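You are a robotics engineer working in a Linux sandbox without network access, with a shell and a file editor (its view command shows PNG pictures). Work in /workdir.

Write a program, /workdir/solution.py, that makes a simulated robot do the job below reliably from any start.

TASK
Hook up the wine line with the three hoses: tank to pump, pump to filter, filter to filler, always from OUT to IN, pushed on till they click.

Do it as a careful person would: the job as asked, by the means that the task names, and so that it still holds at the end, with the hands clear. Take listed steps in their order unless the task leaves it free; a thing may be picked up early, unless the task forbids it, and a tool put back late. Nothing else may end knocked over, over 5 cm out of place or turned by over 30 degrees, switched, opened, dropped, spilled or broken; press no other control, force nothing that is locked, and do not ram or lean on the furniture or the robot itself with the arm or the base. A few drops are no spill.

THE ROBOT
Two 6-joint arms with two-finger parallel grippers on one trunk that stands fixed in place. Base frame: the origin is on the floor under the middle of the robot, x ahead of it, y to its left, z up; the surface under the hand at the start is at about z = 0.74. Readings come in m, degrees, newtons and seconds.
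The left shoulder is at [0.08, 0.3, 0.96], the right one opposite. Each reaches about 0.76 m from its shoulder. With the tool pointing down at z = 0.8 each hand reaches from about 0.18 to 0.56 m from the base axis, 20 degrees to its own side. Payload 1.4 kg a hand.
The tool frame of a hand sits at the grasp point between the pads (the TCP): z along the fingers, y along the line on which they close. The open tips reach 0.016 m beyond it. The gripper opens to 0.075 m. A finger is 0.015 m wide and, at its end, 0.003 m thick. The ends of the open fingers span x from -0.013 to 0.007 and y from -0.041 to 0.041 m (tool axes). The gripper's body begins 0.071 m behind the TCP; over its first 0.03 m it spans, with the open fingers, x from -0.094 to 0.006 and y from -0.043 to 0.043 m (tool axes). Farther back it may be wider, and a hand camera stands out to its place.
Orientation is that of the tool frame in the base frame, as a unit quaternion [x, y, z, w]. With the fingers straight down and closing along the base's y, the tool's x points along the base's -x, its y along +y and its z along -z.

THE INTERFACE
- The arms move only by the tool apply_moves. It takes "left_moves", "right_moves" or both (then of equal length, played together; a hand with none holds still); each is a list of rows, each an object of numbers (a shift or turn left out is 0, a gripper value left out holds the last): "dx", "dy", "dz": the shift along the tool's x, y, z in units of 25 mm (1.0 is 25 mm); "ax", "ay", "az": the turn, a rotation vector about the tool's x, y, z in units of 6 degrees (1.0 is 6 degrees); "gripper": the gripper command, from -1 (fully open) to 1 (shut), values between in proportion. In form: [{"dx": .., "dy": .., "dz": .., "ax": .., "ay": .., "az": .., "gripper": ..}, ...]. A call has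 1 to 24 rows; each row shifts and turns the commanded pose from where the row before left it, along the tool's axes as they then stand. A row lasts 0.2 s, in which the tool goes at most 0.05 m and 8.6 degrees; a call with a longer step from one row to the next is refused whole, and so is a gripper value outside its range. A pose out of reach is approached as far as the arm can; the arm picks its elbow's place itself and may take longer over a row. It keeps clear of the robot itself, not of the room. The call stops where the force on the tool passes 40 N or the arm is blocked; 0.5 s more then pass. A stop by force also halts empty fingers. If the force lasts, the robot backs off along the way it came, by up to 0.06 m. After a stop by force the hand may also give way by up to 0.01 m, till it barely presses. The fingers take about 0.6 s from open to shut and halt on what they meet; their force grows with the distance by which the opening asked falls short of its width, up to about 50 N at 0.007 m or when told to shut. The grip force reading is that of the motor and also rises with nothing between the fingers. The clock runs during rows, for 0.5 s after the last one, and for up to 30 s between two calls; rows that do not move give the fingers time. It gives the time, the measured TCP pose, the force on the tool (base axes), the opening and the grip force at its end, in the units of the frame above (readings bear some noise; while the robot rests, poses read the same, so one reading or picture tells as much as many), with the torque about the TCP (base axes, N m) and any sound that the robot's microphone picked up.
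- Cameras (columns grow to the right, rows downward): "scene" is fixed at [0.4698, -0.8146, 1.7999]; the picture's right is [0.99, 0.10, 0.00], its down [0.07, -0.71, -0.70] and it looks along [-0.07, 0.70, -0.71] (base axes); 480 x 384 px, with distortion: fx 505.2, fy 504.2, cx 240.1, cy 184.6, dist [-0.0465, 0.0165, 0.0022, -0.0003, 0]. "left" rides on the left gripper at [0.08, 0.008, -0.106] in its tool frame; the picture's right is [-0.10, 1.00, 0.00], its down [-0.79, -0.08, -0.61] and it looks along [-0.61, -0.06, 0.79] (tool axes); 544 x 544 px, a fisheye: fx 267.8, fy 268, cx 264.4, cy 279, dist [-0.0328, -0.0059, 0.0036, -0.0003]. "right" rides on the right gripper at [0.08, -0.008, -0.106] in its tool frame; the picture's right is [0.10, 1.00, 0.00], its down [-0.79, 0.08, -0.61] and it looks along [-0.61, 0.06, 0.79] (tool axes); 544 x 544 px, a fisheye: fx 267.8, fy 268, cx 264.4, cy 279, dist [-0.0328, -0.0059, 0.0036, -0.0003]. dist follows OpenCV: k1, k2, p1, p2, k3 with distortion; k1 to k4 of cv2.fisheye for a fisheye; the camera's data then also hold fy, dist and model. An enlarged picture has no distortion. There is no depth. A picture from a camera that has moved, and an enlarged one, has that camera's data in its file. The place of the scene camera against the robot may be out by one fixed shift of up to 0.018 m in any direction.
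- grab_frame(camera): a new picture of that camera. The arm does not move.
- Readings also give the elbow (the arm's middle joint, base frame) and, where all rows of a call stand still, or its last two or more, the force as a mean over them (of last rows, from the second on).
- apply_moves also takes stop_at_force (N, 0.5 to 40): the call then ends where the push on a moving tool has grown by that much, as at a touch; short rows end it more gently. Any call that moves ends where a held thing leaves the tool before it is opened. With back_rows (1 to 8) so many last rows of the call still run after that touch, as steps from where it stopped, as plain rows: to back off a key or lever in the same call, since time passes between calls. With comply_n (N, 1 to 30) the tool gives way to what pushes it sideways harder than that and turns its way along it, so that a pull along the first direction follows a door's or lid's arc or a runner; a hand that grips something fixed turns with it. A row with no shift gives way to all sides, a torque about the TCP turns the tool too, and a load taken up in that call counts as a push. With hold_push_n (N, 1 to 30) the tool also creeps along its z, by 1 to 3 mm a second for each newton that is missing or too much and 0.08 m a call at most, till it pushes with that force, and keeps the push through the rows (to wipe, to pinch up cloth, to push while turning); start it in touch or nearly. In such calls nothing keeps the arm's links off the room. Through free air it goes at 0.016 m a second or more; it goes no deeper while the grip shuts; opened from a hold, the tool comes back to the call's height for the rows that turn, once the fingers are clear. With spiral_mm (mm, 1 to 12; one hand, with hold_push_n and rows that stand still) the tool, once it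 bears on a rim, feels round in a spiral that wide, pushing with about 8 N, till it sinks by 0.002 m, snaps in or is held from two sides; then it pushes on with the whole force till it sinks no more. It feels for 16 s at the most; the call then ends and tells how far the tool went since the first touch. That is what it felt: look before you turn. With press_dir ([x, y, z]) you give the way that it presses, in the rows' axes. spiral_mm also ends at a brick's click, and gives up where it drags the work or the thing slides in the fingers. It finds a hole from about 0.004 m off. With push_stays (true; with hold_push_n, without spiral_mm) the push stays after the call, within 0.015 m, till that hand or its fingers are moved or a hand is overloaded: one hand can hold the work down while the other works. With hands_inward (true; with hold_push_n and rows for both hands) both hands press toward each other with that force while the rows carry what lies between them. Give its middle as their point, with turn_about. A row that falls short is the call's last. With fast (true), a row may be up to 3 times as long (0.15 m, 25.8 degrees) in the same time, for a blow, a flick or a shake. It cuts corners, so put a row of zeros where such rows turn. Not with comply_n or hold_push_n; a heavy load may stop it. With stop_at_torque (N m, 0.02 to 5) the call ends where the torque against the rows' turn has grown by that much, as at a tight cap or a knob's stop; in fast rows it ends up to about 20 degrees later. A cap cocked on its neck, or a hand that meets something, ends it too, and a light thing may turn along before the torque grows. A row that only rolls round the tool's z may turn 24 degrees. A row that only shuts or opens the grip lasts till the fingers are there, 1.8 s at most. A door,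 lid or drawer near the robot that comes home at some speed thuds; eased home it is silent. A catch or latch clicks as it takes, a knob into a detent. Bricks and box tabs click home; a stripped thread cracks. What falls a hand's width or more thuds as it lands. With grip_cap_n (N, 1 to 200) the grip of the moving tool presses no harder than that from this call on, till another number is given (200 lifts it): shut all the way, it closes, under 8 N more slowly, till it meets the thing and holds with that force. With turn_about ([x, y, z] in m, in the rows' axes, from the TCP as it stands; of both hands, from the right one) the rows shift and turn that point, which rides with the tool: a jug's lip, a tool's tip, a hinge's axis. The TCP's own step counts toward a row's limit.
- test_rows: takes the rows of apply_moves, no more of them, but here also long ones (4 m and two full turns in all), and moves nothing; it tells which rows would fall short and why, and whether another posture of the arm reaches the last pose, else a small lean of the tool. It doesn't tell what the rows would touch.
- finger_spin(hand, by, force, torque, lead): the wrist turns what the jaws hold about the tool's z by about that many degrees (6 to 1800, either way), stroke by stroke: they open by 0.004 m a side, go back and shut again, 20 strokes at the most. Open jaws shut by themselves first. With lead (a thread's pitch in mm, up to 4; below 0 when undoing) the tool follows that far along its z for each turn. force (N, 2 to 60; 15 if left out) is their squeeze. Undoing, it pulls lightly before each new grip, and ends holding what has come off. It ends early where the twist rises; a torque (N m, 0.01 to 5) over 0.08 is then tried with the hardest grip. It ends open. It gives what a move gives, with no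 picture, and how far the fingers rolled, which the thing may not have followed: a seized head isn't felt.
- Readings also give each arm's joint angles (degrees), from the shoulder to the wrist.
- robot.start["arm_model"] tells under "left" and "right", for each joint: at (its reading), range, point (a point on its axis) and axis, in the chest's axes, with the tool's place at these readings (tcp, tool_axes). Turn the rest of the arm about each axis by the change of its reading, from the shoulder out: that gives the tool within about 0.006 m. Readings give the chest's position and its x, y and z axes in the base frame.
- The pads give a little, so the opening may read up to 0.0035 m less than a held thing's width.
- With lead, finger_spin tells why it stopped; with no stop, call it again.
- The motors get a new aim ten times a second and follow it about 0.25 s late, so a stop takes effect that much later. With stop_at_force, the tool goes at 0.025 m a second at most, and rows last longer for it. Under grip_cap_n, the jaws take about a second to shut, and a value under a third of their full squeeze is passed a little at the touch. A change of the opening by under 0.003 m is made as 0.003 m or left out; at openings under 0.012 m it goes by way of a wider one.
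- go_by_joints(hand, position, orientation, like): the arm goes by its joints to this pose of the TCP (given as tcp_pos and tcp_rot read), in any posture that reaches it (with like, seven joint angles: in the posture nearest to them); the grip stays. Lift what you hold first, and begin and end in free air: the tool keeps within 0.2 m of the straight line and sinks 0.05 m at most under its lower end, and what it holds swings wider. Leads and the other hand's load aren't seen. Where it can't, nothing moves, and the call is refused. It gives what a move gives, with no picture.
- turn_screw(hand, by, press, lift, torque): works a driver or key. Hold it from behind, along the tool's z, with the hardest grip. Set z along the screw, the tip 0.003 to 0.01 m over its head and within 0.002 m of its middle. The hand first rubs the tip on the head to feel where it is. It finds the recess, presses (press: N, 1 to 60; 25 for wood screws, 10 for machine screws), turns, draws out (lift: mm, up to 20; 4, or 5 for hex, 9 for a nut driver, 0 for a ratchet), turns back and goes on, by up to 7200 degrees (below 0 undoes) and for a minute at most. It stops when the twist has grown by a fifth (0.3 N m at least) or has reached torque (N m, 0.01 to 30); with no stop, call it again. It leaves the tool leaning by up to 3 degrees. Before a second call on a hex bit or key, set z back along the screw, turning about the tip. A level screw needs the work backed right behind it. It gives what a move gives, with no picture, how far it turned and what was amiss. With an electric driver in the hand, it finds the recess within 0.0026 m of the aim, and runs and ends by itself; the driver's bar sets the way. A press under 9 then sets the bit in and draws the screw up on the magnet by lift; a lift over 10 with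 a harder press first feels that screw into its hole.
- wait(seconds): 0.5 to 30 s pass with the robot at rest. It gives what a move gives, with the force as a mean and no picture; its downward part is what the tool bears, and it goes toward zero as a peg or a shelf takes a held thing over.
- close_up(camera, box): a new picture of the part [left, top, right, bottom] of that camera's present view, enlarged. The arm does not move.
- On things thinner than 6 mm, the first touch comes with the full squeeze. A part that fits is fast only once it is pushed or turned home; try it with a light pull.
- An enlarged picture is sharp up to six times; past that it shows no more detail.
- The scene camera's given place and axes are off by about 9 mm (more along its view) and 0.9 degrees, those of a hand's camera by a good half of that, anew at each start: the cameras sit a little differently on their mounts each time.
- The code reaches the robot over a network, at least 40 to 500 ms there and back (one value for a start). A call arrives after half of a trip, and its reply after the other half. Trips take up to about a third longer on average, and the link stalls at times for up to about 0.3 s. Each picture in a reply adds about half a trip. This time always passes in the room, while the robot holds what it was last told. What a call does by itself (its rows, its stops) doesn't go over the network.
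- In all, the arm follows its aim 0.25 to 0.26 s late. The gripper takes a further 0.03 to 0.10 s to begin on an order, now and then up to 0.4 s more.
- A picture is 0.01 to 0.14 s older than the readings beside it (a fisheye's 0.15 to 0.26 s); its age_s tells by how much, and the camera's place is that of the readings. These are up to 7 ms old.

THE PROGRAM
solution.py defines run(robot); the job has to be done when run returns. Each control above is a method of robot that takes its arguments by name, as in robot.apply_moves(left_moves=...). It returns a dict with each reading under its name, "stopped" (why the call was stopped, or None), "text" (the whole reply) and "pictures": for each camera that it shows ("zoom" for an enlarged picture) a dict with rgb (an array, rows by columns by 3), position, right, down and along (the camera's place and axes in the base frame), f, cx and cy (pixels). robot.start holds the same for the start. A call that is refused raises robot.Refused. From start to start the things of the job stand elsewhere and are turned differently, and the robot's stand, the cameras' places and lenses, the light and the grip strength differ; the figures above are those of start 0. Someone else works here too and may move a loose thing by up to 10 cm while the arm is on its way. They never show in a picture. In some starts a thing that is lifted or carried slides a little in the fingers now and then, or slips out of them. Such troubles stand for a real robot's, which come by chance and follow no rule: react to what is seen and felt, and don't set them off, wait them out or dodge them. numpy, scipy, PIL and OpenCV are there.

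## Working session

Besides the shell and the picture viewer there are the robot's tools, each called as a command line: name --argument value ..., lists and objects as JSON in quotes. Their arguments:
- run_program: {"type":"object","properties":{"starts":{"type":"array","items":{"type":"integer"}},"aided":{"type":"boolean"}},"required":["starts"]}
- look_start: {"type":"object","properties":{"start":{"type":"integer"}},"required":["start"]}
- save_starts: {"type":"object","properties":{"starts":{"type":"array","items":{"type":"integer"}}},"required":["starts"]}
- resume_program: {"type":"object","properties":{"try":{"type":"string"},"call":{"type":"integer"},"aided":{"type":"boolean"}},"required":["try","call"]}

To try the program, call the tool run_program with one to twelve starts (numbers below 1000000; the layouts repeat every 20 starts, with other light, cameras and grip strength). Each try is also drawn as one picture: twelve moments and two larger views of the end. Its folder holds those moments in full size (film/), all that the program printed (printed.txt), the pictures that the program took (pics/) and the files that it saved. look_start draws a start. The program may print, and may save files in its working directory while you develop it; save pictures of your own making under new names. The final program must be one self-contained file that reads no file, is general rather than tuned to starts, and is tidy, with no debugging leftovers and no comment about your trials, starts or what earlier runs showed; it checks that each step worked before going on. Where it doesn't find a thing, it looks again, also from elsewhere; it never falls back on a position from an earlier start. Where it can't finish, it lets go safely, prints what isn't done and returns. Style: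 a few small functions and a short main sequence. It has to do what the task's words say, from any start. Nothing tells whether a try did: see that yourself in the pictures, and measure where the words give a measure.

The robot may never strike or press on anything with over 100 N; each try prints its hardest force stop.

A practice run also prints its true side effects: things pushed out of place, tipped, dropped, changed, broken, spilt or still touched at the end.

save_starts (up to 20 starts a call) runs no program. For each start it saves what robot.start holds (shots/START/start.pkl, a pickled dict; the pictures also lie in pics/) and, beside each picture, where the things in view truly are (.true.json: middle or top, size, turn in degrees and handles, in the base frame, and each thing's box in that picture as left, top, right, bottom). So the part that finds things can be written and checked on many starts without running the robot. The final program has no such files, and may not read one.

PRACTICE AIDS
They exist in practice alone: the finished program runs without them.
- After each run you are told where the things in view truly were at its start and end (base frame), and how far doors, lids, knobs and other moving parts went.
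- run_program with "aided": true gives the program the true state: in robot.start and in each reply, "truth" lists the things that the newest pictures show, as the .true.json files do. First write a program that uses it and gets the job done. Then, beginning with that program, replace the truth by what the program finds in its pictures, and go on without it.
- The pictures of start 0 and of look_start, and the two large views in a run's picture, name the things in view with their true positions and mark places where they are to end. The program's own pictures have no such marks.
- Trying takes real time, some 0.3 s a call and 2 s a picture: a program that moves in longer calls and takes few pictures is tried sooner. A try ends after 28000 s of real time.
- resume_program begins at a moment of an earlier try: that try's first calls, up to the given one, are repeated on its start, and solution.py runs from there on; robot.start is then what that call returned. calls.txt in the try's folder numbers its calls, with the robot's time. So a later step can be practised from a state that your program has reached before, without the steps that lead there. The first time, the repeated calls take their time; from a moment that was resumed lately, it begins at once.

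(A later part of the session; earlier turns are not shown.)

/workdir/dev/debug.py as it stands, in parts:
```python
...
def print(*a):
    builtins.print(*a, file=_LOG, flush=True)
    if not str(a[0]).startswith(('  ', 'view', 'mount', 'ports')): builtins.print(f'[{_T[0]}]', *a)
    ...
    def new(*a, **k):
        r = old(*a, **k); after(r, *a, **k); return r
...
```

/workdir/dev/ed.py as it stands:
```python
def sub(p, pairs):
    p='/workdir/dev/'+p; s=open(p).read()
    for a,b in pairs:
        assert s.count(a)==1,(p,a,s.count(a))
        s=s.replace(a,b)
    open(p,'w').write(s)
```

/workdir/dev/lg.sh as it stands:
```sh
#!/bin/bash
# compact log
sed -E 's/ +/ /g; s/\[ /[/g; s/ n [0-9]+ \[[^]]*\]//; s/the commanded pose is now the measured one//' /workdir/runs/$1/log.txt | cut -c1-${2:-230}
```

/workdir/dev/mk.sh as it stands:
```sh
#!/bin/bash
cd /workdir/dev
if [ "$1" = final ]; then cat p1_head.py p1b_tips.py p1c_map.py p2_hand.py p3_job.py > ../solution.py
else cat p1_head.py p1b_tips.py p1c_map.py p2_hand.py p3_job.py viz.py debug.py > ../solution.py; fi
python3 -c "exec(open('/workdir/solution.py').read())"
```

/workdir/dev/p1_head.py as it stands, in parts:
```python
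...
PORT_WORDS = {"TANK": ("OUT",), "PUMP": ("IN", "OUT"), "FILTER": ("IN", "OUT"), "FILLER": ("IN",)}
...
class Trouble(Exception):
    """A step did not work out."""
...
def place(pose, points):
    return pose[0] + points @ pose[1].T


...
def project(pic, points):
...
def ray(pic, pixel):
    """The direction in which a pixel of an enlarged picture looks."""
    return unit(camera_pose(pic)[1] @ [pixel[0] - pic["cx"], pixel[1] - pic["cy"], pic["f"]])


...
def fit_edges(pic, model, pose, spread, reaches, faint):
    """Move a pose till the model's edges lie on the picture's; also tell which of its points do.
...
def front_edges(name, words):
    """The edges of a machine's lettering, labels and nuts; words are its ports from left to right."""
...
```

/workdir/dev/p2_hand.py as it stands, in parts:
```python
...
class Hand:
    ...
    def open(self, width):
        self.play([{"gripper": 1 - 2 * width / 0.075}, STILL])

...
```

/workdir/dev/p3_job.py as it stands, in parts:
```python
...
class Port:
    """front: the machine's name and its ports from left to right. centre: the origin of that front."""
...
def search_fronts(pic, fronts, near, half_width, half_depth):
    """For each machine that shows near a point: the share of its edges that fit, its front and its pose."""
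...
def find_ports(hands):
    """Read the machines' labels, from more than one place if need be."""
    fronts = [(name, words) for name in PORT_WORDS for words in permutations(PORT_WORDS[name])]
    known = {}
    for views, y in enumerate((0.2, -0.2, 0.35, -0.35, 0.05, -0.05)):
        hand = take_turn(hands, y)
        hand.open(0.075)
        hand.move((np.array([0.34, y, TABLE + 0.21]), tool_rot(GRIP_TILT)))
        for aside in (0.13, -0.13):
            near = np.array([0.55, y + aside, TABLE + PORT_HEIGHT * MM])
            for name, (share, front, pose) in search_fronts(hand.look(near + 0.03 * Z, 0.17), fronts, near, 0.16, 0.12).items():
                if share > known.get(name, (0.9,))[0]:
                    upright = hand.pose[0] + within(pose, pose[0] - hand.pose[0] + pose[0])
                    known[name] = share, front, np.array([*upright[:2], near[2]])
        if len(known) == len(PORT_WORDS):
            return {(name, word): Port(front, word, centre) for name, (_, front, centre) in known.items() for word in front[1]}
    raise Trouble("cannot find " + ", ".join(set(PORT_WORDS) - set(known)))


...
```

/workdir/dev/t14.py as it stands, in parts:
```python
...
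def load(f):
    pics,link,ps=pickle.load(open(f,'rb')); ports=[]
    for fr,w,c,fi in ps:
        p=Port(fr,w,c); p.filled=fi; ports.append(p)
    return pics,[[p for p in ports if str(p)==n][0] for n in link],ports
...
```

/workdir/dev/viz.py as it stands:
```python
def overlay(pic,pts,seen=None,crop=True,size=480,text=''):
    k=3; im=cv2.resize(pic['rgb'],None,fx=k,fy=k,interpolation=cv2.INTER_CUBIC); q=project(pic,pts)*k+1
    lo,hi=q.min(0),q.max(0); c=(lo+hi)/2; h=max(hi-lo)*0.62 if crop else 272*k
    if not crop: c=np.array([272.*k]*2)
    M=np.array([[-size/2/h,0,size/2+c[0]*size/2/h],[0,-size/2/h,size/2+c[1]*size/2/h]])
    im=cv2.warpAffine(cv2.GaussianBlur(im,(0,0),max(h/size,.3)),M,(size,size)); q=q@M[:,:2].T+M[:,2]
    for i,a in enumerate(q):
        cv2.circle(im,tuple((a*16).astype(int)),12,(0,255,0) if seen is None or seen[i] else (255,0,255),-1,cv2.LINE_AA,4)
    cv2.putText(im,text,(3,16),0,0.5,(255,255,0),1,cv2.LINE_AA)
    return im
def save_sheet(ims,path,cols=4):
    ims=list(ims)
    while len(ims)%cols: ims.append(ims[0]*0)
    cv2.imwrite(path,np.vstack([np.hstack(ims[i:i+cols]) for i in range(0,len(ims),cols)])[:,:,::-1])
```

```bash
cd /workdir/dev; cat > t25.py <<'E'
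import json,glob,sys
from PIL import Image
src=''.join(open(f'/workdir/dev/{p}.py').read() for p in ('p1_head','p1b_tips','p1c_map','p2_hand','p3_job'))
exec(src)
fronts = [(name, words) for name in PORT_WORDS for words in permutations(PORT_WORDS[name])]
for run in sys.argv[1:]:
    fs=sorted(glob.glob(f'/workdir/runs/{run}/pics/*_zoom.json'))
    n=0
    for f in fs:
        pic=json.load(open(f)); 
        if not (0.93<pic['position'][2]<1.0 and pic['along'][0]>0.7 and pic['position'][0]<0.24): 
            if n: break
            continue
        n+=1
        if n>8: break
        pic['rgb']=np.array(Image.open(f[:-4]+'png').convert('RGB'))
        h,w=pic['rgb'].shape[:2]
        r=ray(pic,(w/2,h/2)); eye=np.array(pic['position'])
        near=eye+r*(0.55-eye[0])/r[0]; near[2]=0.79
        out=[]
        for name,(share,front,pose) in search_fronts(pic,fronts,near,0.16,0.12).items():
            alt=[]
            for o in fronts:
                if o!=front and len(o[1])==len(front[1]) or o[0][:3]==front[0][:3] and o!=front:
                    p,seen=fit_edges(pic,lambda _:front_edges(*o),pose,[5,5,5,3,3,3],(1.2,0.8,0.5,0.4),3)
                    alt.append((round(seen.mean(),2),o[0]+'/'+'-'.join(o[1])))
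            px=project(pic,place(pose,front_edges(*front)[0])); inside=((px>3)&(px<[w-4,h-4])).all(1).mean()
            out.append(f"{name}/{'-'.join(front[1])} {share:.2f} in {inside:.2f} alt {max(alt)}")
        print(run,f[-13:-10],(h,w),out,flush=True)
E
(timeout 550 python3 t25.py 038_start94 038_start66 038_start62 > /tmp/a.txt &  timeout 550 python3 t25.py 038_start88 038_start27 038_start68 > /tmp/b.txt; wait); cat /tmp/a.txt /tmp/b.txt | sed 's/np.float64//g'
```

```text
038_start94 019 (544, 544) []
038_start94 020 (544, 544) ["PUMP/OUT-IN 0.84 in 1.00 alt ((0.74), 'PUMP/IN-OUT')", "FILTER/IN-OUT 0.89 in 1.00 alt ((0.81), 'FILTER/OUT-IN')"]
038_start94 026 (544, 544) ["PUMP/OUT-IN 0.90 in 1.00 alt ((0.8), 'PUMP/IN-OUT')"]
038_start94 027 (544, 544) ["FILLER/IN 0.91 in 1.00 alt ((0.59), 'TANK/OUT')"]
038_start94 033 (544, 544) []
038_start94 034 (544, 544) ["TANK/OUT 0.91 in 1.00 alt ((0.61), 'FILLER/IN')", "PUMP/OUT-IN 0.84 in 1.00 alt ((0.74), 'PUMP/IN-OUT')"]
038_start94 040 (544, 544) ["FILTER/IN-OUT 0.96 in 1.00 alt ((0.86), 'FILTER/OUT-IN')"]
038_start94 041 (544, 544) []
038_start66 019 (544, 544) ["TANK/OUT 0.93 in 1.00 alt ((0.64), 'FILLER/IN')"]
038_start66 020 (544, 544) ["FILTER/IN-OUT 0.94 in 1.00 alt ((0.84), 'FILTER/OUT-IN')", "PUMP/OUT-IN 0.86 in 1.00 alt ((0.76), 'PUMP/IN-OUT')"]
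038_start66 025 (544, 544) ["FILTER/IN-OUT 0.94 in 1.00 alt ((0.83), 'FILTER/OUT-IN')", "PUMP/OUT-IN 0.87 in 1.00 alt ((0.77), 'PUMP/IN-OUT')"]
038_start66 026 (544, 544) ["FILLER/IN 0.90 in 1.00 alt ((0.59), 'TANK/OUT')"]
038_start66 032 (544, 544) []
038_start66 033 (544, 544) ["PUMP/OUT-IN 0.87 in 1.00 alt ((0.77), 'PUMP/IN-OUT')"]
038_start66 039 (544, 544) ["FILTER/IN-OUT 0.96 in 1.00 alt ((0.86), 'FILTER/OUT-IN')", "FILLER/IN 0.92 in 1.00 alt ((0.6), 'TANK/OUT')"]
038_start66 040 (544, 544) []
038_start62 019 (544, 544) ["TANK/OUT 0.98 in 1.00 alt ((0.69), 'FILLER/IN')"]
038_start62 020 (544, 544) ["FILTER/IN-OUT 0.98 in 1.00 alt ((0.88), 'FILTER/OUT-IN')"]
038_start62 026 (544, 544) ["FILTER/IN-OUT 0.97 in 1.00 alt ((0.87), 'FILTER/OUT-IN')", "PUMP/OUT-IN 0.88 in 1.00 alt ((0.79), 'PUMP/IN-OUT')"]
038_start62 027 (544, 544) []
038_start62 033 (544, 544) []
038_start62 034 (544, 544) ["PUMP/OUT-IN 0.94 in 1.00 alt ((0.84), 'PUMP/IN-OUT')", "FILTER/IN-OUT 0.97 in 1.00 alt ((0.88), 'FILTER/OUT-IN')"]
038_start88 019 (544, 544) []
038_start88 020 (544, 544) ["PUMP/OUT-IN 0.99 in 1.00 alt ((0.88), 'PUMP/IN-OUT')"]
038_start88 026 (544, 544) ["PUMP/OUT-IN 0.91 in 1.00 alt ((0.8), 'PUMP/IN-OUT')"]
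038_start88 027 (544, 544) ["FILLER/IN 0.89 in 1.00 alt ((0.6), 'TANK/OUT')"]
038_start88 033 (544, 544) []
038_start88 034 (544, 544) ["TANK/OUT 0.98 in 1.00 alt ((0.67), 'FILLER/IN')"]
038_start88 040 (544, 544) ["FILTER/IN-OUT 0.97 in 1.00 alt ((0.86), 'FILTER/OUT-IN')"]
038_start88 041 (544, 544) []
038_start27 019 (544, 544) ["TANK/OUT 0.98 in 1.00 alt ((0.67), 'FILLER/IN')"]
038_start27 020 (544, 544) ["FILTER/IN-OUT 0.98 in 1.00 alt ((0.87), 'FILTER/OUT-IN')"]
038_start27 026 (544, 544) ["FILTER/IN-OUT 0.96 in 1.00 alt ((0.86), 'FILTER/OUT-IN')"]
038_start27 027 (544, 544) []
038_start27 033 (544, 544) ["TANK/OUT 0.98 in 1.00 alt ((0.67), 'FILLER/IN')"]
038_start27 034 (544, 544) ["PUMP/OUT-IN 0.98 in 1.00 alt ((0.87), 'PUMP/IN-OUT')"]
038_start27 040 (544, 544) ["FILLER/IN 0.92 in 1.00 alt ((0.59), 'TANK/OUT')", "FILTER/IN-OUT 0.95 in 1.00 alt ((0.84), 'FILTER/OUT-IN')"]
038_start27 041 (544, 544) []
038_start68 019 (544, 544) []
038_start68 020 (544, 544) ["PUMP/OUT-IN 0.93 in 1.00 alt ((0.83), 'PUMP/IN-OUT')"]
038_start68 026 (544, 544) ["PUMP/OUT-IN 0.96 in 1.00 alt ((0.85), 'PUMP/IN-OUT')"]
038_start68 027 (544, 544) ["FILLER/IN 0.92 in 1.00 alt ((0.6), 'TANK/OUT')"]
038_start68 033 (544, 544) []
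038_start68 034 (544, 544) ["TANK/OUT 0.98 in 1.00 alt ((0.67), 'FILLER/IN')"]
038_start68 040 (544, 544) ["FILTER/IN-OUT 0.95 in 1.00 alt ((0.84), 'FILTER/OUT-IN')"]
038_start68 041 (544, 544) ["FILLER/IN 0.92 in 1.00 alt ((0.6), 'TANK/OUT')"]
```

```bash
cd /workdir/dev; python3 - <<'E'
exec(open('/workdir/dev/ed.py').read())
sub('p3_job.py',[
('''    """Read the machines' labels, from more than one place if need be."""''','''    """Read the machines' labels; the less plainly they show, the more places they are read from."""'''),
('''if share > known.get(name, (0.9,))[0]:''','''if share > known.get(name, (0,))[0]:'''),
('''        if len(known) == len(PORT_WORDS):
            return {(name, word): Port(front, word, centre) for name, (_, front, centre) in known.items() for word in front[1]}
    raise Trouble("cannot find " + ", ".join(set(PORT_WORDS) - set(known)))''',
'''        missing = [name for name in PORT_WORDS if known.get(name, (0,))[0] < 0.9 - 0.04 * views]
        if not missing:
            return {(name, word): Port(front, word, centre) for name, (_, front, centre) in known.items() for word in front[1]}
    raise Trouble("cannot find " + ", ".join(missing))'''),
])
E
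./mk.sh
```

```text
(no output)
```

run_program --starts '[94,66,88,106,114,108,102,119,110,112,100,105]'

```text
start 94: the program ran to its end; ended at 1010 s after 519 calls; force stops 0; side effects: none; picture: runs/039_start94/film.png
truly, at the start (base frame, m): wine hose middle [0.42, 0.328, 0.745]; hose coupling middle [0.554, 0.367, 0.749], turned -111.0 degrees; hose coupling middle [0.493, 0.208, 0.749], turned -111.0 degrees; wine hose middle [0.375, 0.009, 0.745]; hose coupling middle [0.515, 0.013, 0.749], turned -126.0 degrees; hose coupling middle [0.416, -0.125, 0.749], turned -126.0 degrees; wine hose middle [0.276, -0.295, 0.743]; hose coupling middle [0.378, -0.2, 0.749], turned -84.0 degrees; hose coupling middle [0.396, -0.367, 0.749], turned -84.0 degrees
truly, at the end (base frame, m): wine hose middle [0.434, 0.151, 0.768]; hose coupling middle [0.535, 0.27, 0.79], turned -90.0 degrees; hose coupling middle [0.535, 0.032, 0.79], turned -91.0 degrees; wine hose middle [0.433, -0.01, 0.765]; hose coupling middle [0.535, 0.098, 0.79], turned -91.0 degrees; hose coupling middle [0.535, -0.122, 0.79], turned -90.0 degrees; wine hose middle [0.427, -0.273, 0.766]; hose coupling middle [0.535, -0.188, 0.79], turned -89.0 degrees; hose coupling middle [0.535, -0.36, 0.79], turned -90.0 degrees
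[1006.0] The line is hooked up.
[1009.5] real 1540

start 66: the program ran to its end; ended at 783 s after 494 calls; force stops 0; side effects: none; picture: runs/039_start66/film.png
truly, at the start (base frame, m): wine hose middle [0.284, 0.198, 0.744]; hose coupling middle [0.392, 0.286, 0.749], turned -88.0 degrees; hose coupling middle [0.398, 0.117, 0.749], turned -88.0 degrees; wine hose middle [0.346, 0.102, 0.747]; hose coupling middle [0.487, 0.125, 0.749], turned -117.0 degrees; hose coupling middle [0.402, -0.024, 0.749], turned -117.0 degrees; wine hose middle [0.429, -0.181, 0.745]; hose coupling middle [0.497, -0.058, 0.749], turned -66.0 degrees; hose coupling middle [0.565, -0.214, 0.749], turned -66.0 degrees
truly, at the end (base frame, m): wine hose middle [0.435, 0.201, 0.765]; hose coupling middle [0.535, 0.32, 0.79], turned -90.0 degrees; hose coupling middle [0.535, 0.082, 0.79], turned -90.0 degrees; wine hose middle [0.432, 0.04, 0.766]; hose coupling middle [0.535, 0.148, 0.79], turned -90.0 degrees; hose coupling middle [0.535, -0.072, 0.79], turned -90.0 degrees; wine hose middle [0.427, -0.223, 0.766]; hose coupling middle [0.535, -0.138, 0.79], turned -90.0 degrees; hose coupling middle [0.535, -0.31, 0.79], turned -90.0 degrees
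[779.2] The line is hooked up.
[782.5] real 1290

start 88: the program ran to its end; ended at 1153 s after 609 calls; force stops 0; side effects: none; picture: runs/039_start88/film.png
truly, at the start (base frame, m): wine hose middle [0.258, 0.138, 0.745]; hose coupling middle [0.358, 0.235, 0.749], turned -83.0 degrees; hose coupling middle [0.379, 0.066, 0.749], turned -83.0 degrees; wine hose middle [0.317, -0.01, 0.745]; hose coupling middle [0.463, 0.017, 0.749], turned -122.0 degrees; hose coupling middle [0.374, -0.128, 0.749], turned -122.0 degrees; wine hose middle [0.311, -0.367, 0.745]; hose coupling middle [0.354, -0.234, 0.749], turned -55.0 degrees; hose coupling middle [0.452, -0.373, 0.749], turned -55.0 degrees
truly, at the end (base frame, m): wine hose middle [0.385, 0.101, 0.765]; hose coupling middle [0.485, 0.22, 0.79], turned -90.0 degrees; hose coupling middle [0.485, -0.018, 0.79], turned -90.0 degrees; wine hose middle [0.382, -0.072, 0.766]; hose coupling middle [0.485, 0.048, 0.79], turned -89.0 degrees; hose coupling middle [0.485, -0.172, 0.79], turned -90.0 degrees; wine hose middle [0.377, -0.323, 0.766]; hose coupling middle [0.485, -0.238, 0.79], turned -90.0 degrees; hose coupling middle [0.485, -0.41, 0.79], turned -90.0 degrees
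[433.2] PUMP OUT: the coupling is not where it was
[541.4] PUMP OUT: the fingers do not get round the coupling
[896.4] FILTER OUT: the coupling has slid too far in the fingers
[1149.5] The line is hooked up.
[1152.5] real 1615

start 106: the program ran to its end; ended at 1028 s after 495 calls; force stops 0; side effects: none; picture: runs/039_start106/film.png
truly, at the start (base frame, m): wine hose middle [0.284, 0.198, 0.744]; hose coupling middle [0.392, 0.286, 0.749], turned -88.0 degrees; hose coupling middle [0.398, 0.117, 0.749], turned -88.0 degrees; wine hose middle [0.346, 0.102, 0.747]; hose coupling middle [0.487, 0.125, 0.749], turned -117.0 degrees; hose coupling middle [0.402, -0.024, 0.749], turned -117.0 degrees; wine hose middle [0.429, -0.181, 0.745]; hose coupling middle [0.497, -0.058, 0.749], turned -66.0 degrees; hose coupling middle [0.565, -0.214, 0.749], turned -66.0 degrees
truly, at the end (base frame, m): wine hose middle [0.435, 0.201, 0.765]; hose coupling middle [0.535, 0.32, 0.79], turned -90.0 degrees; hose coupling middle [0.535, 0.082, 0.79], turned -91.0 degrees; wine hose middle [0.432, 0.04, 0.766]; hose coupling middle [0.535, 0.148, 0.79], turned -90.0 degrees; hose coupling middle [0.535, -0.072, 0.79], turned -90.0 degrees; wine hose middle [0.427, -0.224, 0.766]; hose coupling middle [0.535, -0.138, 0.79], turned -89.0 degrees; hose coupling middle [0.535, -0.31, 0.79], turned -90.0 degrees
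[1022.4] The line is hooked up.
[1027.5] real 1442

start 114: the program ran to its end; ended at 1055 s after 606 calls; force stops 0; side effects: none; picture: runs/039_start114/film.png
truly, at the start (base frame, m): wine hose middle [0.42, 0.328, 0.745]; hose coupling middle [0.554, 0.367, 0.749], turned -111.0 degrees; hose coupling middle [0.493, 0.208, 0.749], turned -111.0 degrees; wine hose middle [0.375, 0.009, 0.745]; hose coupling middle [0.515, 0.013, 0.749], turned -126.0 degrees; hose coupling middle [0.416, -0.125, 0.749], turned -126.0 degrees; wine hose middle [0.276, -0.295, 0.743]; hose coupling middle [0.378, -0.2, 0.749], turned -84.0 degrees; hose coupling middle [0.396, -0.367, 0.749], turned -84.0 degrees
truly, at the end (base frame, m): wine hose middle [0.434, 0.151, 0.768]; hose coupling middle [0.535, 0.27, 0.79], turned -90.0 degrees; hose coupling middle [0.535, 0.032, 0.79], turned -90.0 degrees; wine hose middle [0.433, -0.01, 0.764]; hose coupling middle [0.535, 0.098, 0.79], turned -90.0 degrees; hose coupling middle [0.535, -0.122, 0.79], turned -90.0 degrees; wine hose middle [0.427, -0.273, 0.766]; hose coupling middle [0.535, -0.188, 0.79], turned -90.0 degrees; hose coupling middle [0.535, -0.36, 0.79], turned -91.0 degrees
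[414.9] PUMP OUT: the fingers do not get round the coupling
[1051.9] The line is hooked up.
[1054.8] real 1602

start 108: the program ran to its end; ended at 826 s after 467 calls; force stops 0; side effects: none; picture: runs/039_start108/film.png
truly, at the start (base frame, m): wine hose middle [0.258, 0.138, 0.745]; hose coupling middle [0.358, 0.235, 0.749], turned -83.0 degrees; hose coupling middle [0.379, 0.066, 0.749], turned -83.0 degrees; wine hose middle [0.317, -0.01, 0.745]; hose coupling middle [0.463, 0.017, 0.749], turned -122.0 degrees; hose coupling middle [0.374, -0.128, 0.749], turned -122.0 degrees; wine hose middle [0.311, -0.367, 0.745]; hose coupling middle [0.354, -0.234, 0.749], turned -55.0 degrees; hose coupling middle [0.452, -0.373, 0.749], turned -55.0 degrees
truly, at the end (base frame, m): wine hose middle [0.404, 0.118, 0.781]; hose coupling middle [0.485, 0.22, 0.79], turned -90.0 degrees; hose coupling middle [0.484, -0.017, 0.791], turned -93.0 degrees; wine hose middle [0.382, -0.072, 0.766]; hose coupling middle [0.485, 0.048, 0.79], turned -90.0 degrees; hose coupling middle [0.485, -0.172, 0.79], turned -90.0 degrees; wine hose middle [0.377, -0.323, 0.766]; hose coupling middle [0.485, -0.238, 0.79], turned -90.0 degrees; hose coupling middle [0.485, -0.41, 0.79], turned -90.0 degrees
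[822.7] The line is hooked up.
[825.8] real 1304

start 102: the program ran to its end; ended at 895 s after 510 calls; force stops 0; side effects: none; picture: runs/039_start102/film.png
truly, at the start (base frame, m): wine hose middle [0.316, 0.308, 0.747]; hose coupling middle [0.39, 0.426, 0.749], turned -68.0 degrees; hose coupling middle [0.45, 0.27, 0.75], turned -70.0 degrees; wine hose middle [0.369, 0.186, 0.745]; hose coupling middle [0.508, 0.197, 0.749], turned -123.0 degrees; hose coupling middle [0.416, 0.054, 0.749], turned -122.0 degrees; wine hose middle [0.341, -0.097, 0.745]; hose coupling middle [0.481, -0.086, 0.749], turned -123.0 degrees; hose coupling middle [0.389, -0.229, 0.749], turned -123.0 degrees
truly, at the end (base frame, m): wine hose middle [0.434, 0.301, 0.769]; hose coupling middle [0.535, 0.42, 0.79], turned -90.0 degrees; hose coupling middle [0.535, 0.182, 0.79], turned -90.0 degrees; wine hose middle [0.432, 0.141, 0.765]; hose coupling middle [0.535, 0.248, 0.79], turned -90.0 degrees; hose coupling middle [0.535, 0.028, 0.79], turned -91.0 degrees; wine hose middle [0.427, -0.124, 0.765]; hose coupling middle [0.535, -0.038, 0.79], turned -89.0 degrees; hose coupling middle [0.535, -0.21, 0.79], turned -90.0 degrees
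[890.5] The line is hooked up.
[894.5] real 1438

start 119: the program ran to its end; ended at 932 s after 549 calls; force stops 0; side effects: none; picture: runs/039_start119/film.png
truly, at the start (base frame, m): wine hose middle [0.264, 0.166, 0.745]; hose coupling middle [0.367, 0.261, 0.749], turned -85.0 degrees; hose coupling middle [0.382, 0.091, 0.749], turned -85.0 degrees; wine hose middle [0.312, -0.1, 0.746]; hose coupling middle [0.435, -0.021, 0.749], turned -91.0 degrees; hose coupling middle [0.41, -0.188, 0.751], turned -89.0 degrees; wine hose middle [0.297, -0.258, 0.748]; hose coupling middle [0.429, -0.234, 0.749], turned -121.0 degrees; hose coupling middle [0.358, -0.39, 0.749], turned -122.0 degrees
truly, at the end (base frame, m): wine hose middle [0.385, 0.152, 0.765]; hose coupling middle [0.485, 0.27, 0.79], turned -90.0 degrees; hose coupling middle [0.485, 0.032, 0.79], turned -90.0 degrees; wine hose middle [0.382, -0.012, 0.766]; hose coupling middle [0.485, 0.098, 0.79], turned -90.0 degrees; hose coupling middle [0.485, -0.122, 0.79], turned -90.0 degrees; wine hose middle [0.377, -0.273, 0.766]; hose coupling middle [0.485, -0.188, 0.79], turned -89.0 degrees; hose coupling middle [0.485, -0.36, 0.79], turned -90.0 degrees
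[928.6] The line is hooked up.
[931.6] real 1477

start 110: the program ran to its end; ended at 1027 s after 632 calls; force stops 0; side effects: none; picture: runs/039_start110/film.png
truly, at the start (base frame, m): wine hose middle [0.376, 0.166, 0.745]; hose coupling middle [0.455, 0.282, 0.749], turned -71.0 degrees; hose coupling middle [0.509, 0.121, 0.749], turned -71.0 degrees; wine hose middle [0.272, -0.073, 0.745]; hose coupling middle [0.349, 0.042, 0.749], turned -71.0 degrees; hose coupling middle [0.407, -0.118, 0.749], turned -71.0 degrees; wine hose middle [0.248, -0.237, 0.744]; hose coupling middle [0.371, -0.167, 0.749], turned -95.0 degrees; hose coupling middle [0.347, -0.334, 0.749], turned -98.0 degrees
truly, at the end (base frame, m): wine hose middle [0.384, 0.102, 0.768]; hose coupling middle [0.485, 0.22, 0.79], turned -90.0 degrees; hose coupling middle [0.485, -0.018, 0.79], turned -90.0 degrees; wine hose middle [0.383, -0.06, 0.765]; hose coupling middle [0.485, 0.048, 0.79], turned -90.0 degrees; hose coupling middle [0.485, -0.172, 0.79], turned -90.0 degrees; wine hose middle [0.377, -0.323, 0.766]; hose coupling middle [0.485, -0.238, 0.79], turned -90.0 degrees; hose coupling middle [0.485, -0.41, 0.79], turned -90.0 degrees
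[762.2] FILTER OUT: the coupling has slid too far in the fingers
[803.1] FILTER OUT: the right hand was stopped: stopped in row 5 (right hand): the held thing left the tool; the commanded pose is now the measured one
[1025.1] The line is hooked up.
[1027.3] real 1624

start 112: the program ran to its end; ended at 977 s after 506 calls; force stops 0; side effects: none; picture: runs/039_start112/film.png
truly, at the start (base frame, m): wine hose middle [0.353, 0.333, 0.745]; hose coupling middle [0.45, 0.434, 0.749], turned -81.0 degrees; hose coupling middle [0.477, 0.267, 0.749], turned -81.0 degrees; wine hose middle [0.36, 0.048, 0.745]; hose coupling middle [0.498, 0.067, 0.749], turned -119.0 degrees; hose coupling middle [0.415, -0.081, 0.749], turned -119.0 degrees; wine hose middle [0.291, -0.203, 0.745]; hose coupling middle [0.418, -0.145, 0.749], turned -103.0 degrees; hose coupling middle [0.381, -0.311, 0.749], turned -103.0 degrees
truly, at the end (base frame, m): wine hose middle [0.385, 0.251, 0.765]; hose coupling middle [0.485, 0.37, 0.79], turned -90.0 degrees; hose coupling middle [0.485, 0.132, 0.79], turned -90.0 degrees; wine hose middle [0.382, 0.089, 0.767]; hose coupling middle [0.485, 0.198, 0.79], turned -90.0 degrees; hose coupling middle [0.485, -0.022, 0.79], turned -89.0 degrees; wine hose middle [0.377, -0.175, 0.766]; hose coupling middle [0.485, -0.088, 0.79], turned -89.0 degrees; hose coupling middle [0.485, -0.26, 0.79], turned -89.0 degrees
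[972.7] The line is hooked up.
[977.0] real 1424

start 100: the program ran to its end; ended at 851 s after 475 calls; force stops 0; side effects: none; picture: runs/039_start100/film.png
truly, at the start (base frame, m): wine hose middle [0.351, 0.334, 0.746]; hose coupling middle [0.465, 0.394, 0.749], turned -94.0 degrees; hose coupling middle [0.455, 0.225, 0.749], turned -94.0 degrees; wine hose middle [0.302, 0.107, 0.745]; hose coupling middle [0.371, 0.229, 0.749], turned -67.0 degrees; hose coupling middle [0.439, 0.072, 0.749], turned -67.0 degrees; wine hose middle [0.262, -0.163, 0.745]; hose coupling middle [0.37, -0.073, 0.749], turned -87.0 degrees; hose coupling middle [0.377, -0.243, 0.749], turned -87.0 degrees
truly, at the end (base frame, m): wine hose middle [0.386, 0.314, 0.767]; hose coupling middle [0.485, 0.42, 0.79], turned -90.0 degrees; hose coupling middle [0.485, 0.182, 0.79], turned -90.0 degrees; wine hose middle [0.381, 0.142, 0.769]; hose coupling middle [0.485, 0.248, 0.79], turned -90.0 degrees; hose coupling middle [0.485, 0.028, 0.79], turned -91.0 degrees; wine hose middle [0.377, -0.124, 0.766]; hose coupling middle [0.485, -0.038, 0.79], turned -89.0 degrees; hose coupling middle [0.485, -0.21, 0.79], turned -90.0 degrees
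[847.1] The line is hooked up.
[851.2] real 1339

start 105: the program ran to its end; ended at 900 s after 554 calls; force stops 0; side effects: none; picture: runs/039_start105/film.png
truly, at the start (base frame, m): wine hose middle [0.361, 0.178, 0.745]; hose coupling middle [0.425, 0.299, 0.749], turned -63.0 degrees; hose coupling middle [0.501, 0.147, 0.749], turned -63.0 degrees; wine hose middle [0.328, -0.023, 0.745]; hose coupling middle [0.389, 0.093, 0.749], turned -60.0 degrees; hose coupling middle [0.474, -0.055, 0.749], turned -60.0 degrees; wine hose middle [0.261, -0.213, 0.745]; hose coupling middle [0.345, -0.101, 0.749], turned -74.0 degrees; hose coupling middle [0.392, -0.265, 0.749], turned -74.0 degrees
truly, at the end (base frame, m): wine hose middle [0.384, 0.155, 0.768]; hose coupling middle [0.485, 0.27, 0.79], turned -90.0 degrees; hose coupling middle [0.485, 0.032, 0.79], turned -91.0 degrees; wine hose middle [0.383, 0.0, 0.765]; hose coupling middle [0.485, 0.098, 0.79], turned -91.0 degrees; hose coupling middle [0.485, -0.122, 0.79], turned -90.0 degrees; wine hose middle [0.377, -0.274, 0.766]; hose coupling middle [0.485, -0.188, 0.79], turned -90.0 degrees; hose coupling middle [0.485, -0.36, 0.79], turned -90.0 degrees
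[896.9] The line is hooked up.
[900.0] real 1427
```

```bash
cd /workdir; ls runs/039_start108/film; dev/lg.sh 039_start108 200 | grep "joined\|end for\|way_out\|^[A-Z]\|pop\|occupant\|snap" | head -60
```

```text
00_0s.png
01_31s.png
02_76s.png
03_119s.png
04_153s.png
05_205s.png
06_259s.png
07_323s.png
08_409s.png
09_562s.png
10_695s.png
11_826s.png
 occupant t=51.7 TANK OUT short inf share 0.00
 end for TANK OUT [381. 239.3] 4 hindrance 0.3 room 18
 ! t=135.4 left stopped=None heard=snap F=[-23.9, 1.5, -0.4]
 occupant t=148.9 TANK OUT short -0.2 share 0.91
 occupant t=157.4 PUMP IN short inf share 0.00
 end for PUMP IN [403. 69.3] 4 hindrance 0.7 room 40
 way_out grip [-29.1 1.6 0. ] at [464.3 22.7] -28 end 2 tilt 45 shift [-60. -10. 0.]
 occupant t=220.0 PUMP IN short inf share 0.00
 end for PUMP IN [410.3 62.8] -16 hindrance 0.0 room 50
 ! t=297.3 left stopped=None heard=snap F=[-20.3, -5.7, 2.7]
 occupant t=318.5 PUMP IN short -0.0 share 0.93
 joined TANK OUT 1.0
 occupant t=343.1 PUMP OUT short inf share 0.00
 end for PUMP OUT [426.3 12.8] -16 hindrance 0.2 room 18
 ! t=430.4 left stopped=None heard=snap F=[-27.6, -0.1, 0.8]
 occupant t=445.5 PUMP OUT short 0.1 share 0.73
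 occupant t=454.9 FILTER IN short inf share 0.00
 end for FILTER IN [395.9 -132.5] -20 hindrance 0.1 room 39
 ! t=536.9 right stopped=None heard=snap F=[-18.7, 3.5, 1.2]
 occupant t=554.6 FILTER IN short 0.0 share 0.91
 joined PUMP OUT 1.0
 occupant t=574.3 FILTER OUT short inf share 0.00
 end for FILTER OUT [375.4 -216.8] 36 hindrance 0.0 room 36
 ! t=658.0 right stopped=None heard=snap F=[-22.1, 0.7, -1.3]
 occupant t=673.2 FILTER OUT short -0.0 share 0.88
 occupant t=677.9 FILLER IN short inf share 0.00
 end for FILLER IN [477.9 -363.5] 20 hindrance 0.0 room 6
 ! t=756.8 right stopped=None heard=snap F=[-18.4, -1.6, 1.1]
 occupant t=770.3 FILLER IN short -0.4 share 0.93
 joined FILTER OUT 1.0
 occupant t=786.8 TANK OUT short -0.2 share 0.91
 occupant t=796.0 PUMP IN short 0.6 share 0.90
 occupant t=805.5 PUMP OUT short -0.0 share 0.70
 occupant t=814.0 FILTER IN short 0.1 share 0.89
 occupant t=818.1 FILTER OUT short -0.1 share 0.88
 occupant t=822.7 FILLER IN short -0.4 share 0.94
The line is hooked up.
```

View /workdir/runs/039_start108/film.png

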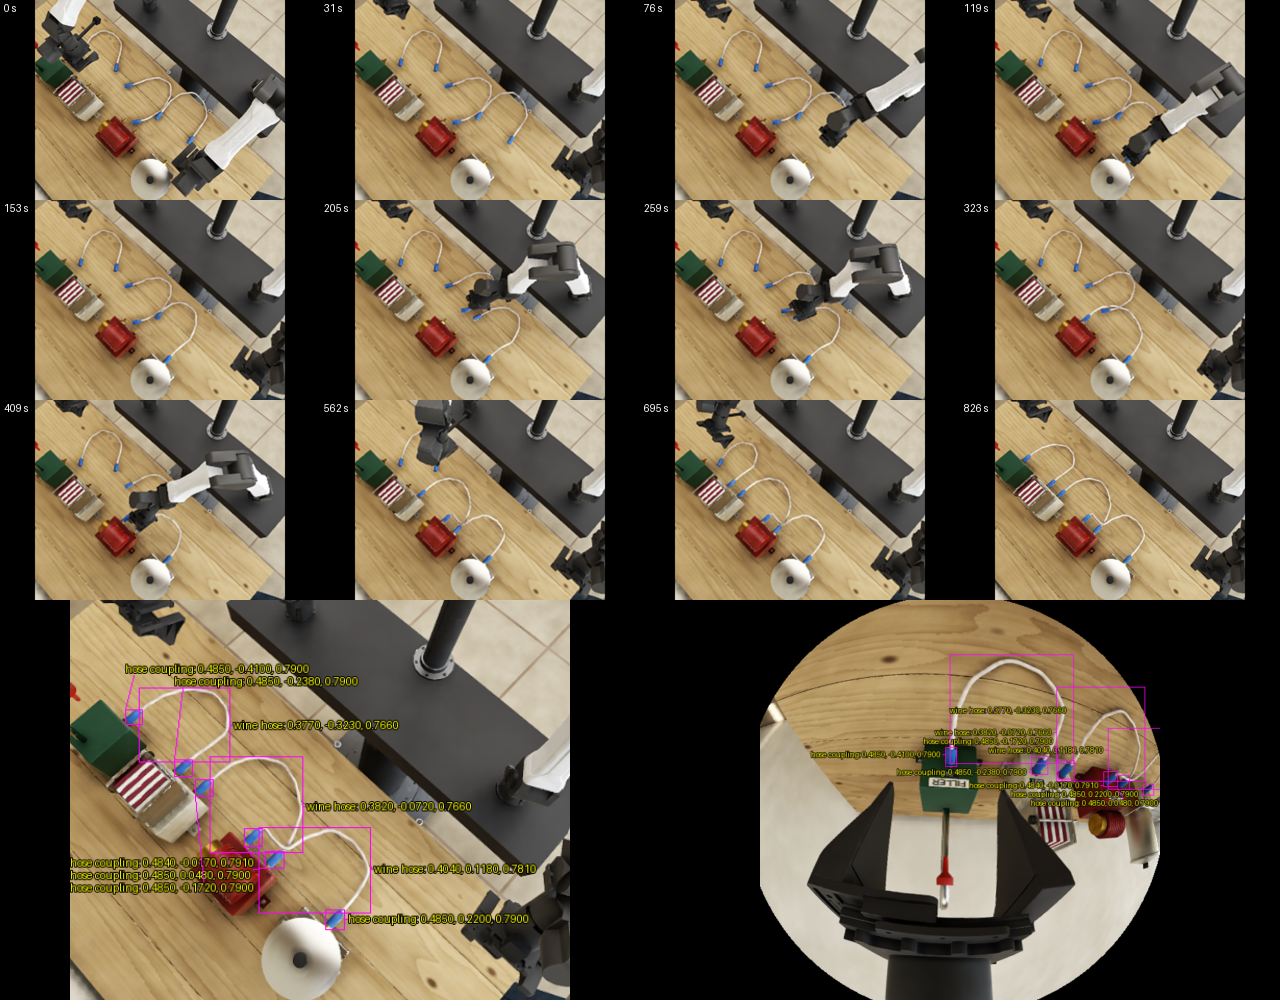

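```bash
cd /workdir; python3 - <<'E'
from PIL import Image
ims=[Image.open(f'runs/039_start108/film/{n}.png').convert('RGB') for n in ('07_323s','09_562s','11_826s')]
w,h=ims[0].size; print(w,h)
box=(int(w*.25),int(h*.4),int(w*.7),int(h*.9))
out=Image.new('RGB',(1350,400))
for i,im in enumerate(ims): out.paste(im.crop(box).resize((450,400),Image.LANCZOS),(450*i,0))
out.save('view/k108.png')
E
ls runs/039_start108
```

```text
640 400
calls.txt
film
film.png
fits0.png
fits1.png
fits2.png
log.txt
maps.png
pics
printed.txt
solution.py
view0.pkl
view1.pkl
view2.pkl
view3.pkl
view4.pkl
view5.pkl
view6.pkl
view7.pkl
view8.pkl
view9.pkl
```

View /workdir/view/k108.png

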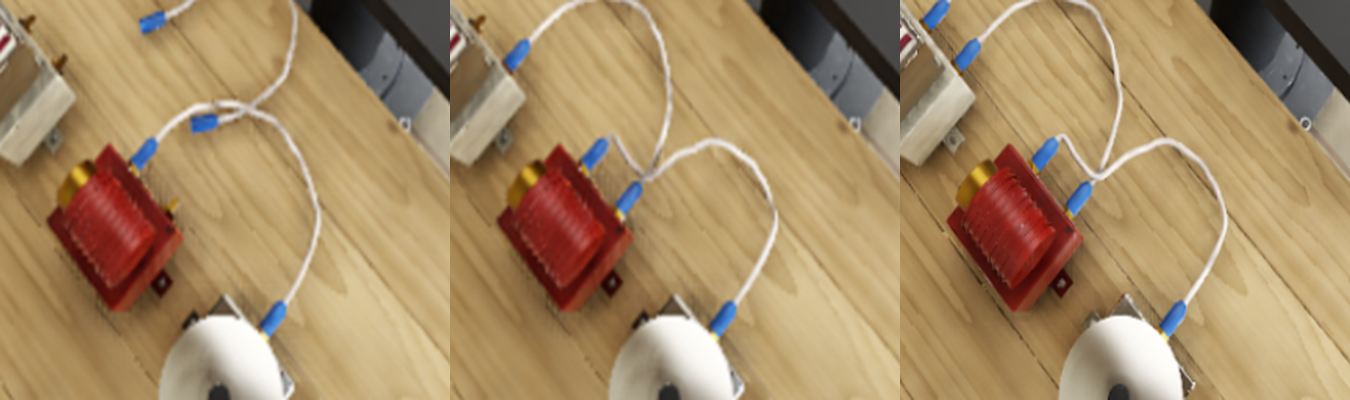

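View /workdir/runs/039_start108/maps.png

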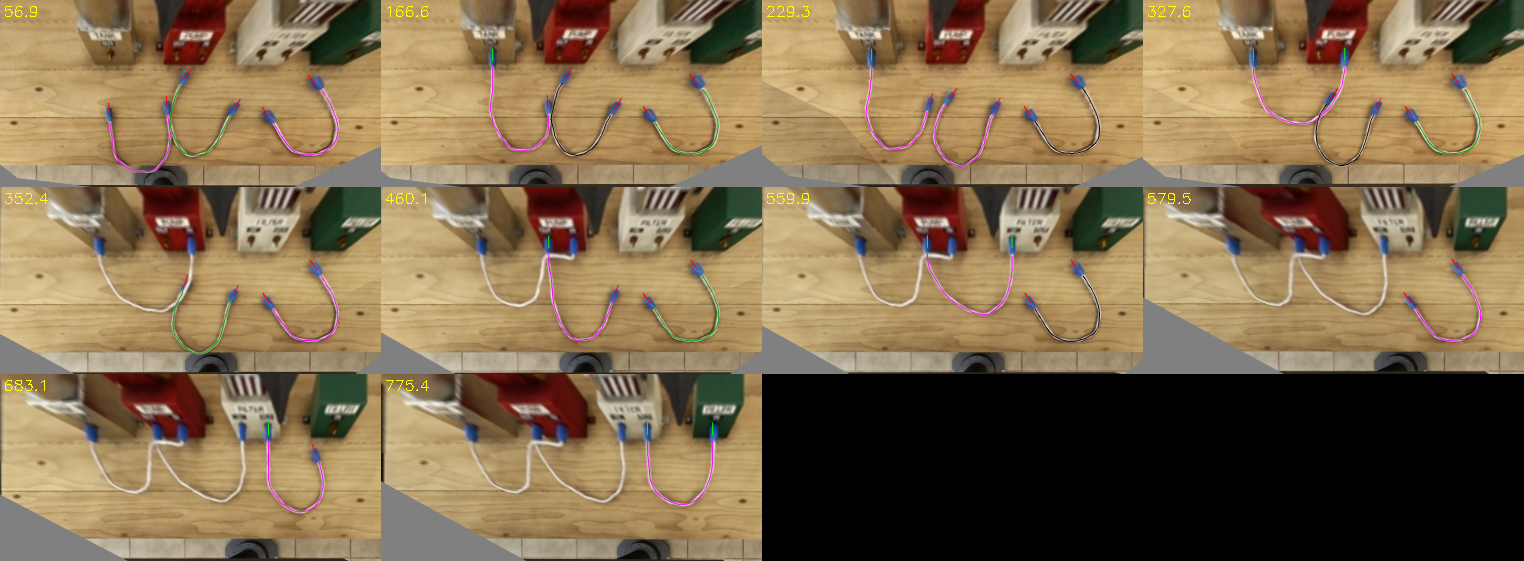

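```bash
cd /workdir/dev; cp p3_job.py old_p3_v8.py; ./mk.sh final; cd ..; awk 'length>120{print FILENAME": "FNR": "length": "$0}' solution.py; python3 -m pyflakes solution.py 2>&1 | head; python3 - <<'E'
import ast,re,collections
src=open('/workdir/solution.py').read()
t=ast.parse(src)
names=collections.Counter(n.id for n in ast.walk(t) if isinstance(n,ast.Name) and isinstance(n.ctx,ast.Load))
attrs=collections.Counter(n.attr for n in ast.walk(t) if isinstance(n,ast.Attribute) and isinstance(n.ctx,ast.Load))
for n in ast.walk(t):
    if isinstance(n,(ast.FunctionDef,ast.ClassDef)) and not names[n.name] and not attrs[n.name]: print('unused def',n.name)
    if isinstance(n,ast.Attribute) and isinstance(n.ctx,ast.Store) and not attrs[n.attr]: print('unused attr',n.attr)
    if isinstance(n,ast.Name) and isinstance(n.ctx,ast.Store) and not names[n.id] and n.id!='_': print('unused name',n.id)
    if isinstance(n,ast.FunctionDef):
        loads={m.id for m in ast.walk(n) if isinstance(m,ast.Name) and isinstance(m.ctx,ast.Load)}
        for a in n.args.args:
            if a.arg not in loads and a.arg!='self': print('unused arg',n.name,a.arg)
        for m in ast.walk(n):
            if isinstance(m,ast.Name) and isinstance(m.ctx,ast.Store) and m.id not in loads and m.id!='_': print('unused local',n.name,m.id)
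print(sorted(((n.end_lineno-n.lineno+1,n.name) for n in ast.walk(t) if isinstance(n,ast.FunctionDef)),reverse=True)[:10])
E
grep -n "open(\|print(\|start " solution.py | grep -v "hand.open\|self.open\|def open"
```

```text
solution.py: 260: 121:                 _, score, _, (i, j) = cv2.minMaxLoc(cv2.matchTemplate(slope, front_stencil(*front, grain), cv2.TM_CCORR))
solution.py: 451: 123:     tracks, headings, costs = np.tile(rear(middle, degrees), (3, 1, 1)), degrees + np.array([170.0, 180, 190]), np.zeros(3)
solution.py: 482: 123:     for count, (tracks, headings, costs) in zip(range(1, int(1.25 * HOSE_LENGTH / STRIDE)), follow_hose(white, *coupling)):
solution.py: 541: 122:         self.pose = np.array(reply[self.side + "_tcp_pos"]), Rotation.from_quat(reply[self.side + "_tcp_rot"]).as_matrix()
solution.py: 663: 121:     faces = [port.place[0] - 0.028 - 0.045 * (port.filled and abs(port.place[1] - tool[0][1]) < 0.045) for port in ports]
solution.py: 696: 121:     matches = match_fronts(pic, fronts, (near, np.eye(3)), spaced(half_depth, 0.012), spaced(6, 3), half_width, 0.06, MM)
solution.py: 699: 123:         if score > 0.5 and front[0] not in found and all(np.linalg.norm(pose[0] - f[2][0]) > 0.08 for f in found.values()):
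solution.py: 716: 128:             for name, (share, front, pose) in search_fronts(hand.look(near + 0.03 * Z, 0.17), fronts, near, 0.16, 0.12).items():
solution.py: 722: 127:             return {(name, word): Port(front, word, centre) for name, (_, front, centre) in known.items() for word in front[1]}
solution.py: 733: 126:             for fit in search_fronts(hand.look(port.centre + 0.02 * Z, 0.12), [port.front], port.centre, 0.06, 0.04).values()]
solution.py: 831: 129:             yield lying(path[i], degrees, -GRIP_POINT[0]), 1.5 * shared[i - 2:i + 3].any() + min(0.08 * i - 0.48, 0.01 * i + 0.6)
solution.py: 852: 121:             options.append((cost + self.hindrance(grip, tilt) + cramped + twisted + barred + snagged, grip, tilt, shift))
python3.13: No module named pyflakes
unused def run
unused def __init__
unused def __init__
unused def __str__
unused def __init__
unused def __init__
unused def __init__
unused name NIPPLE_DEPTH
[(30, 'fit_edges'), (27, 'match_coupling'), (24, 'draw_clear'), (21, 'way_out'), (21, 'find_couplings'), (20, 'match_fronts'), (18, 'trace_link'), (18, 'push'), (18, 'hook_up'), (18, 'find_ports')]
1167:            print(f"{port}: {trouble}")
1210:            print(f"Checking the line again: {trouble}")
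1220:        print("The line is hooked up.")
1222:        print(f"The line is not hooked up: {trouble}")
```

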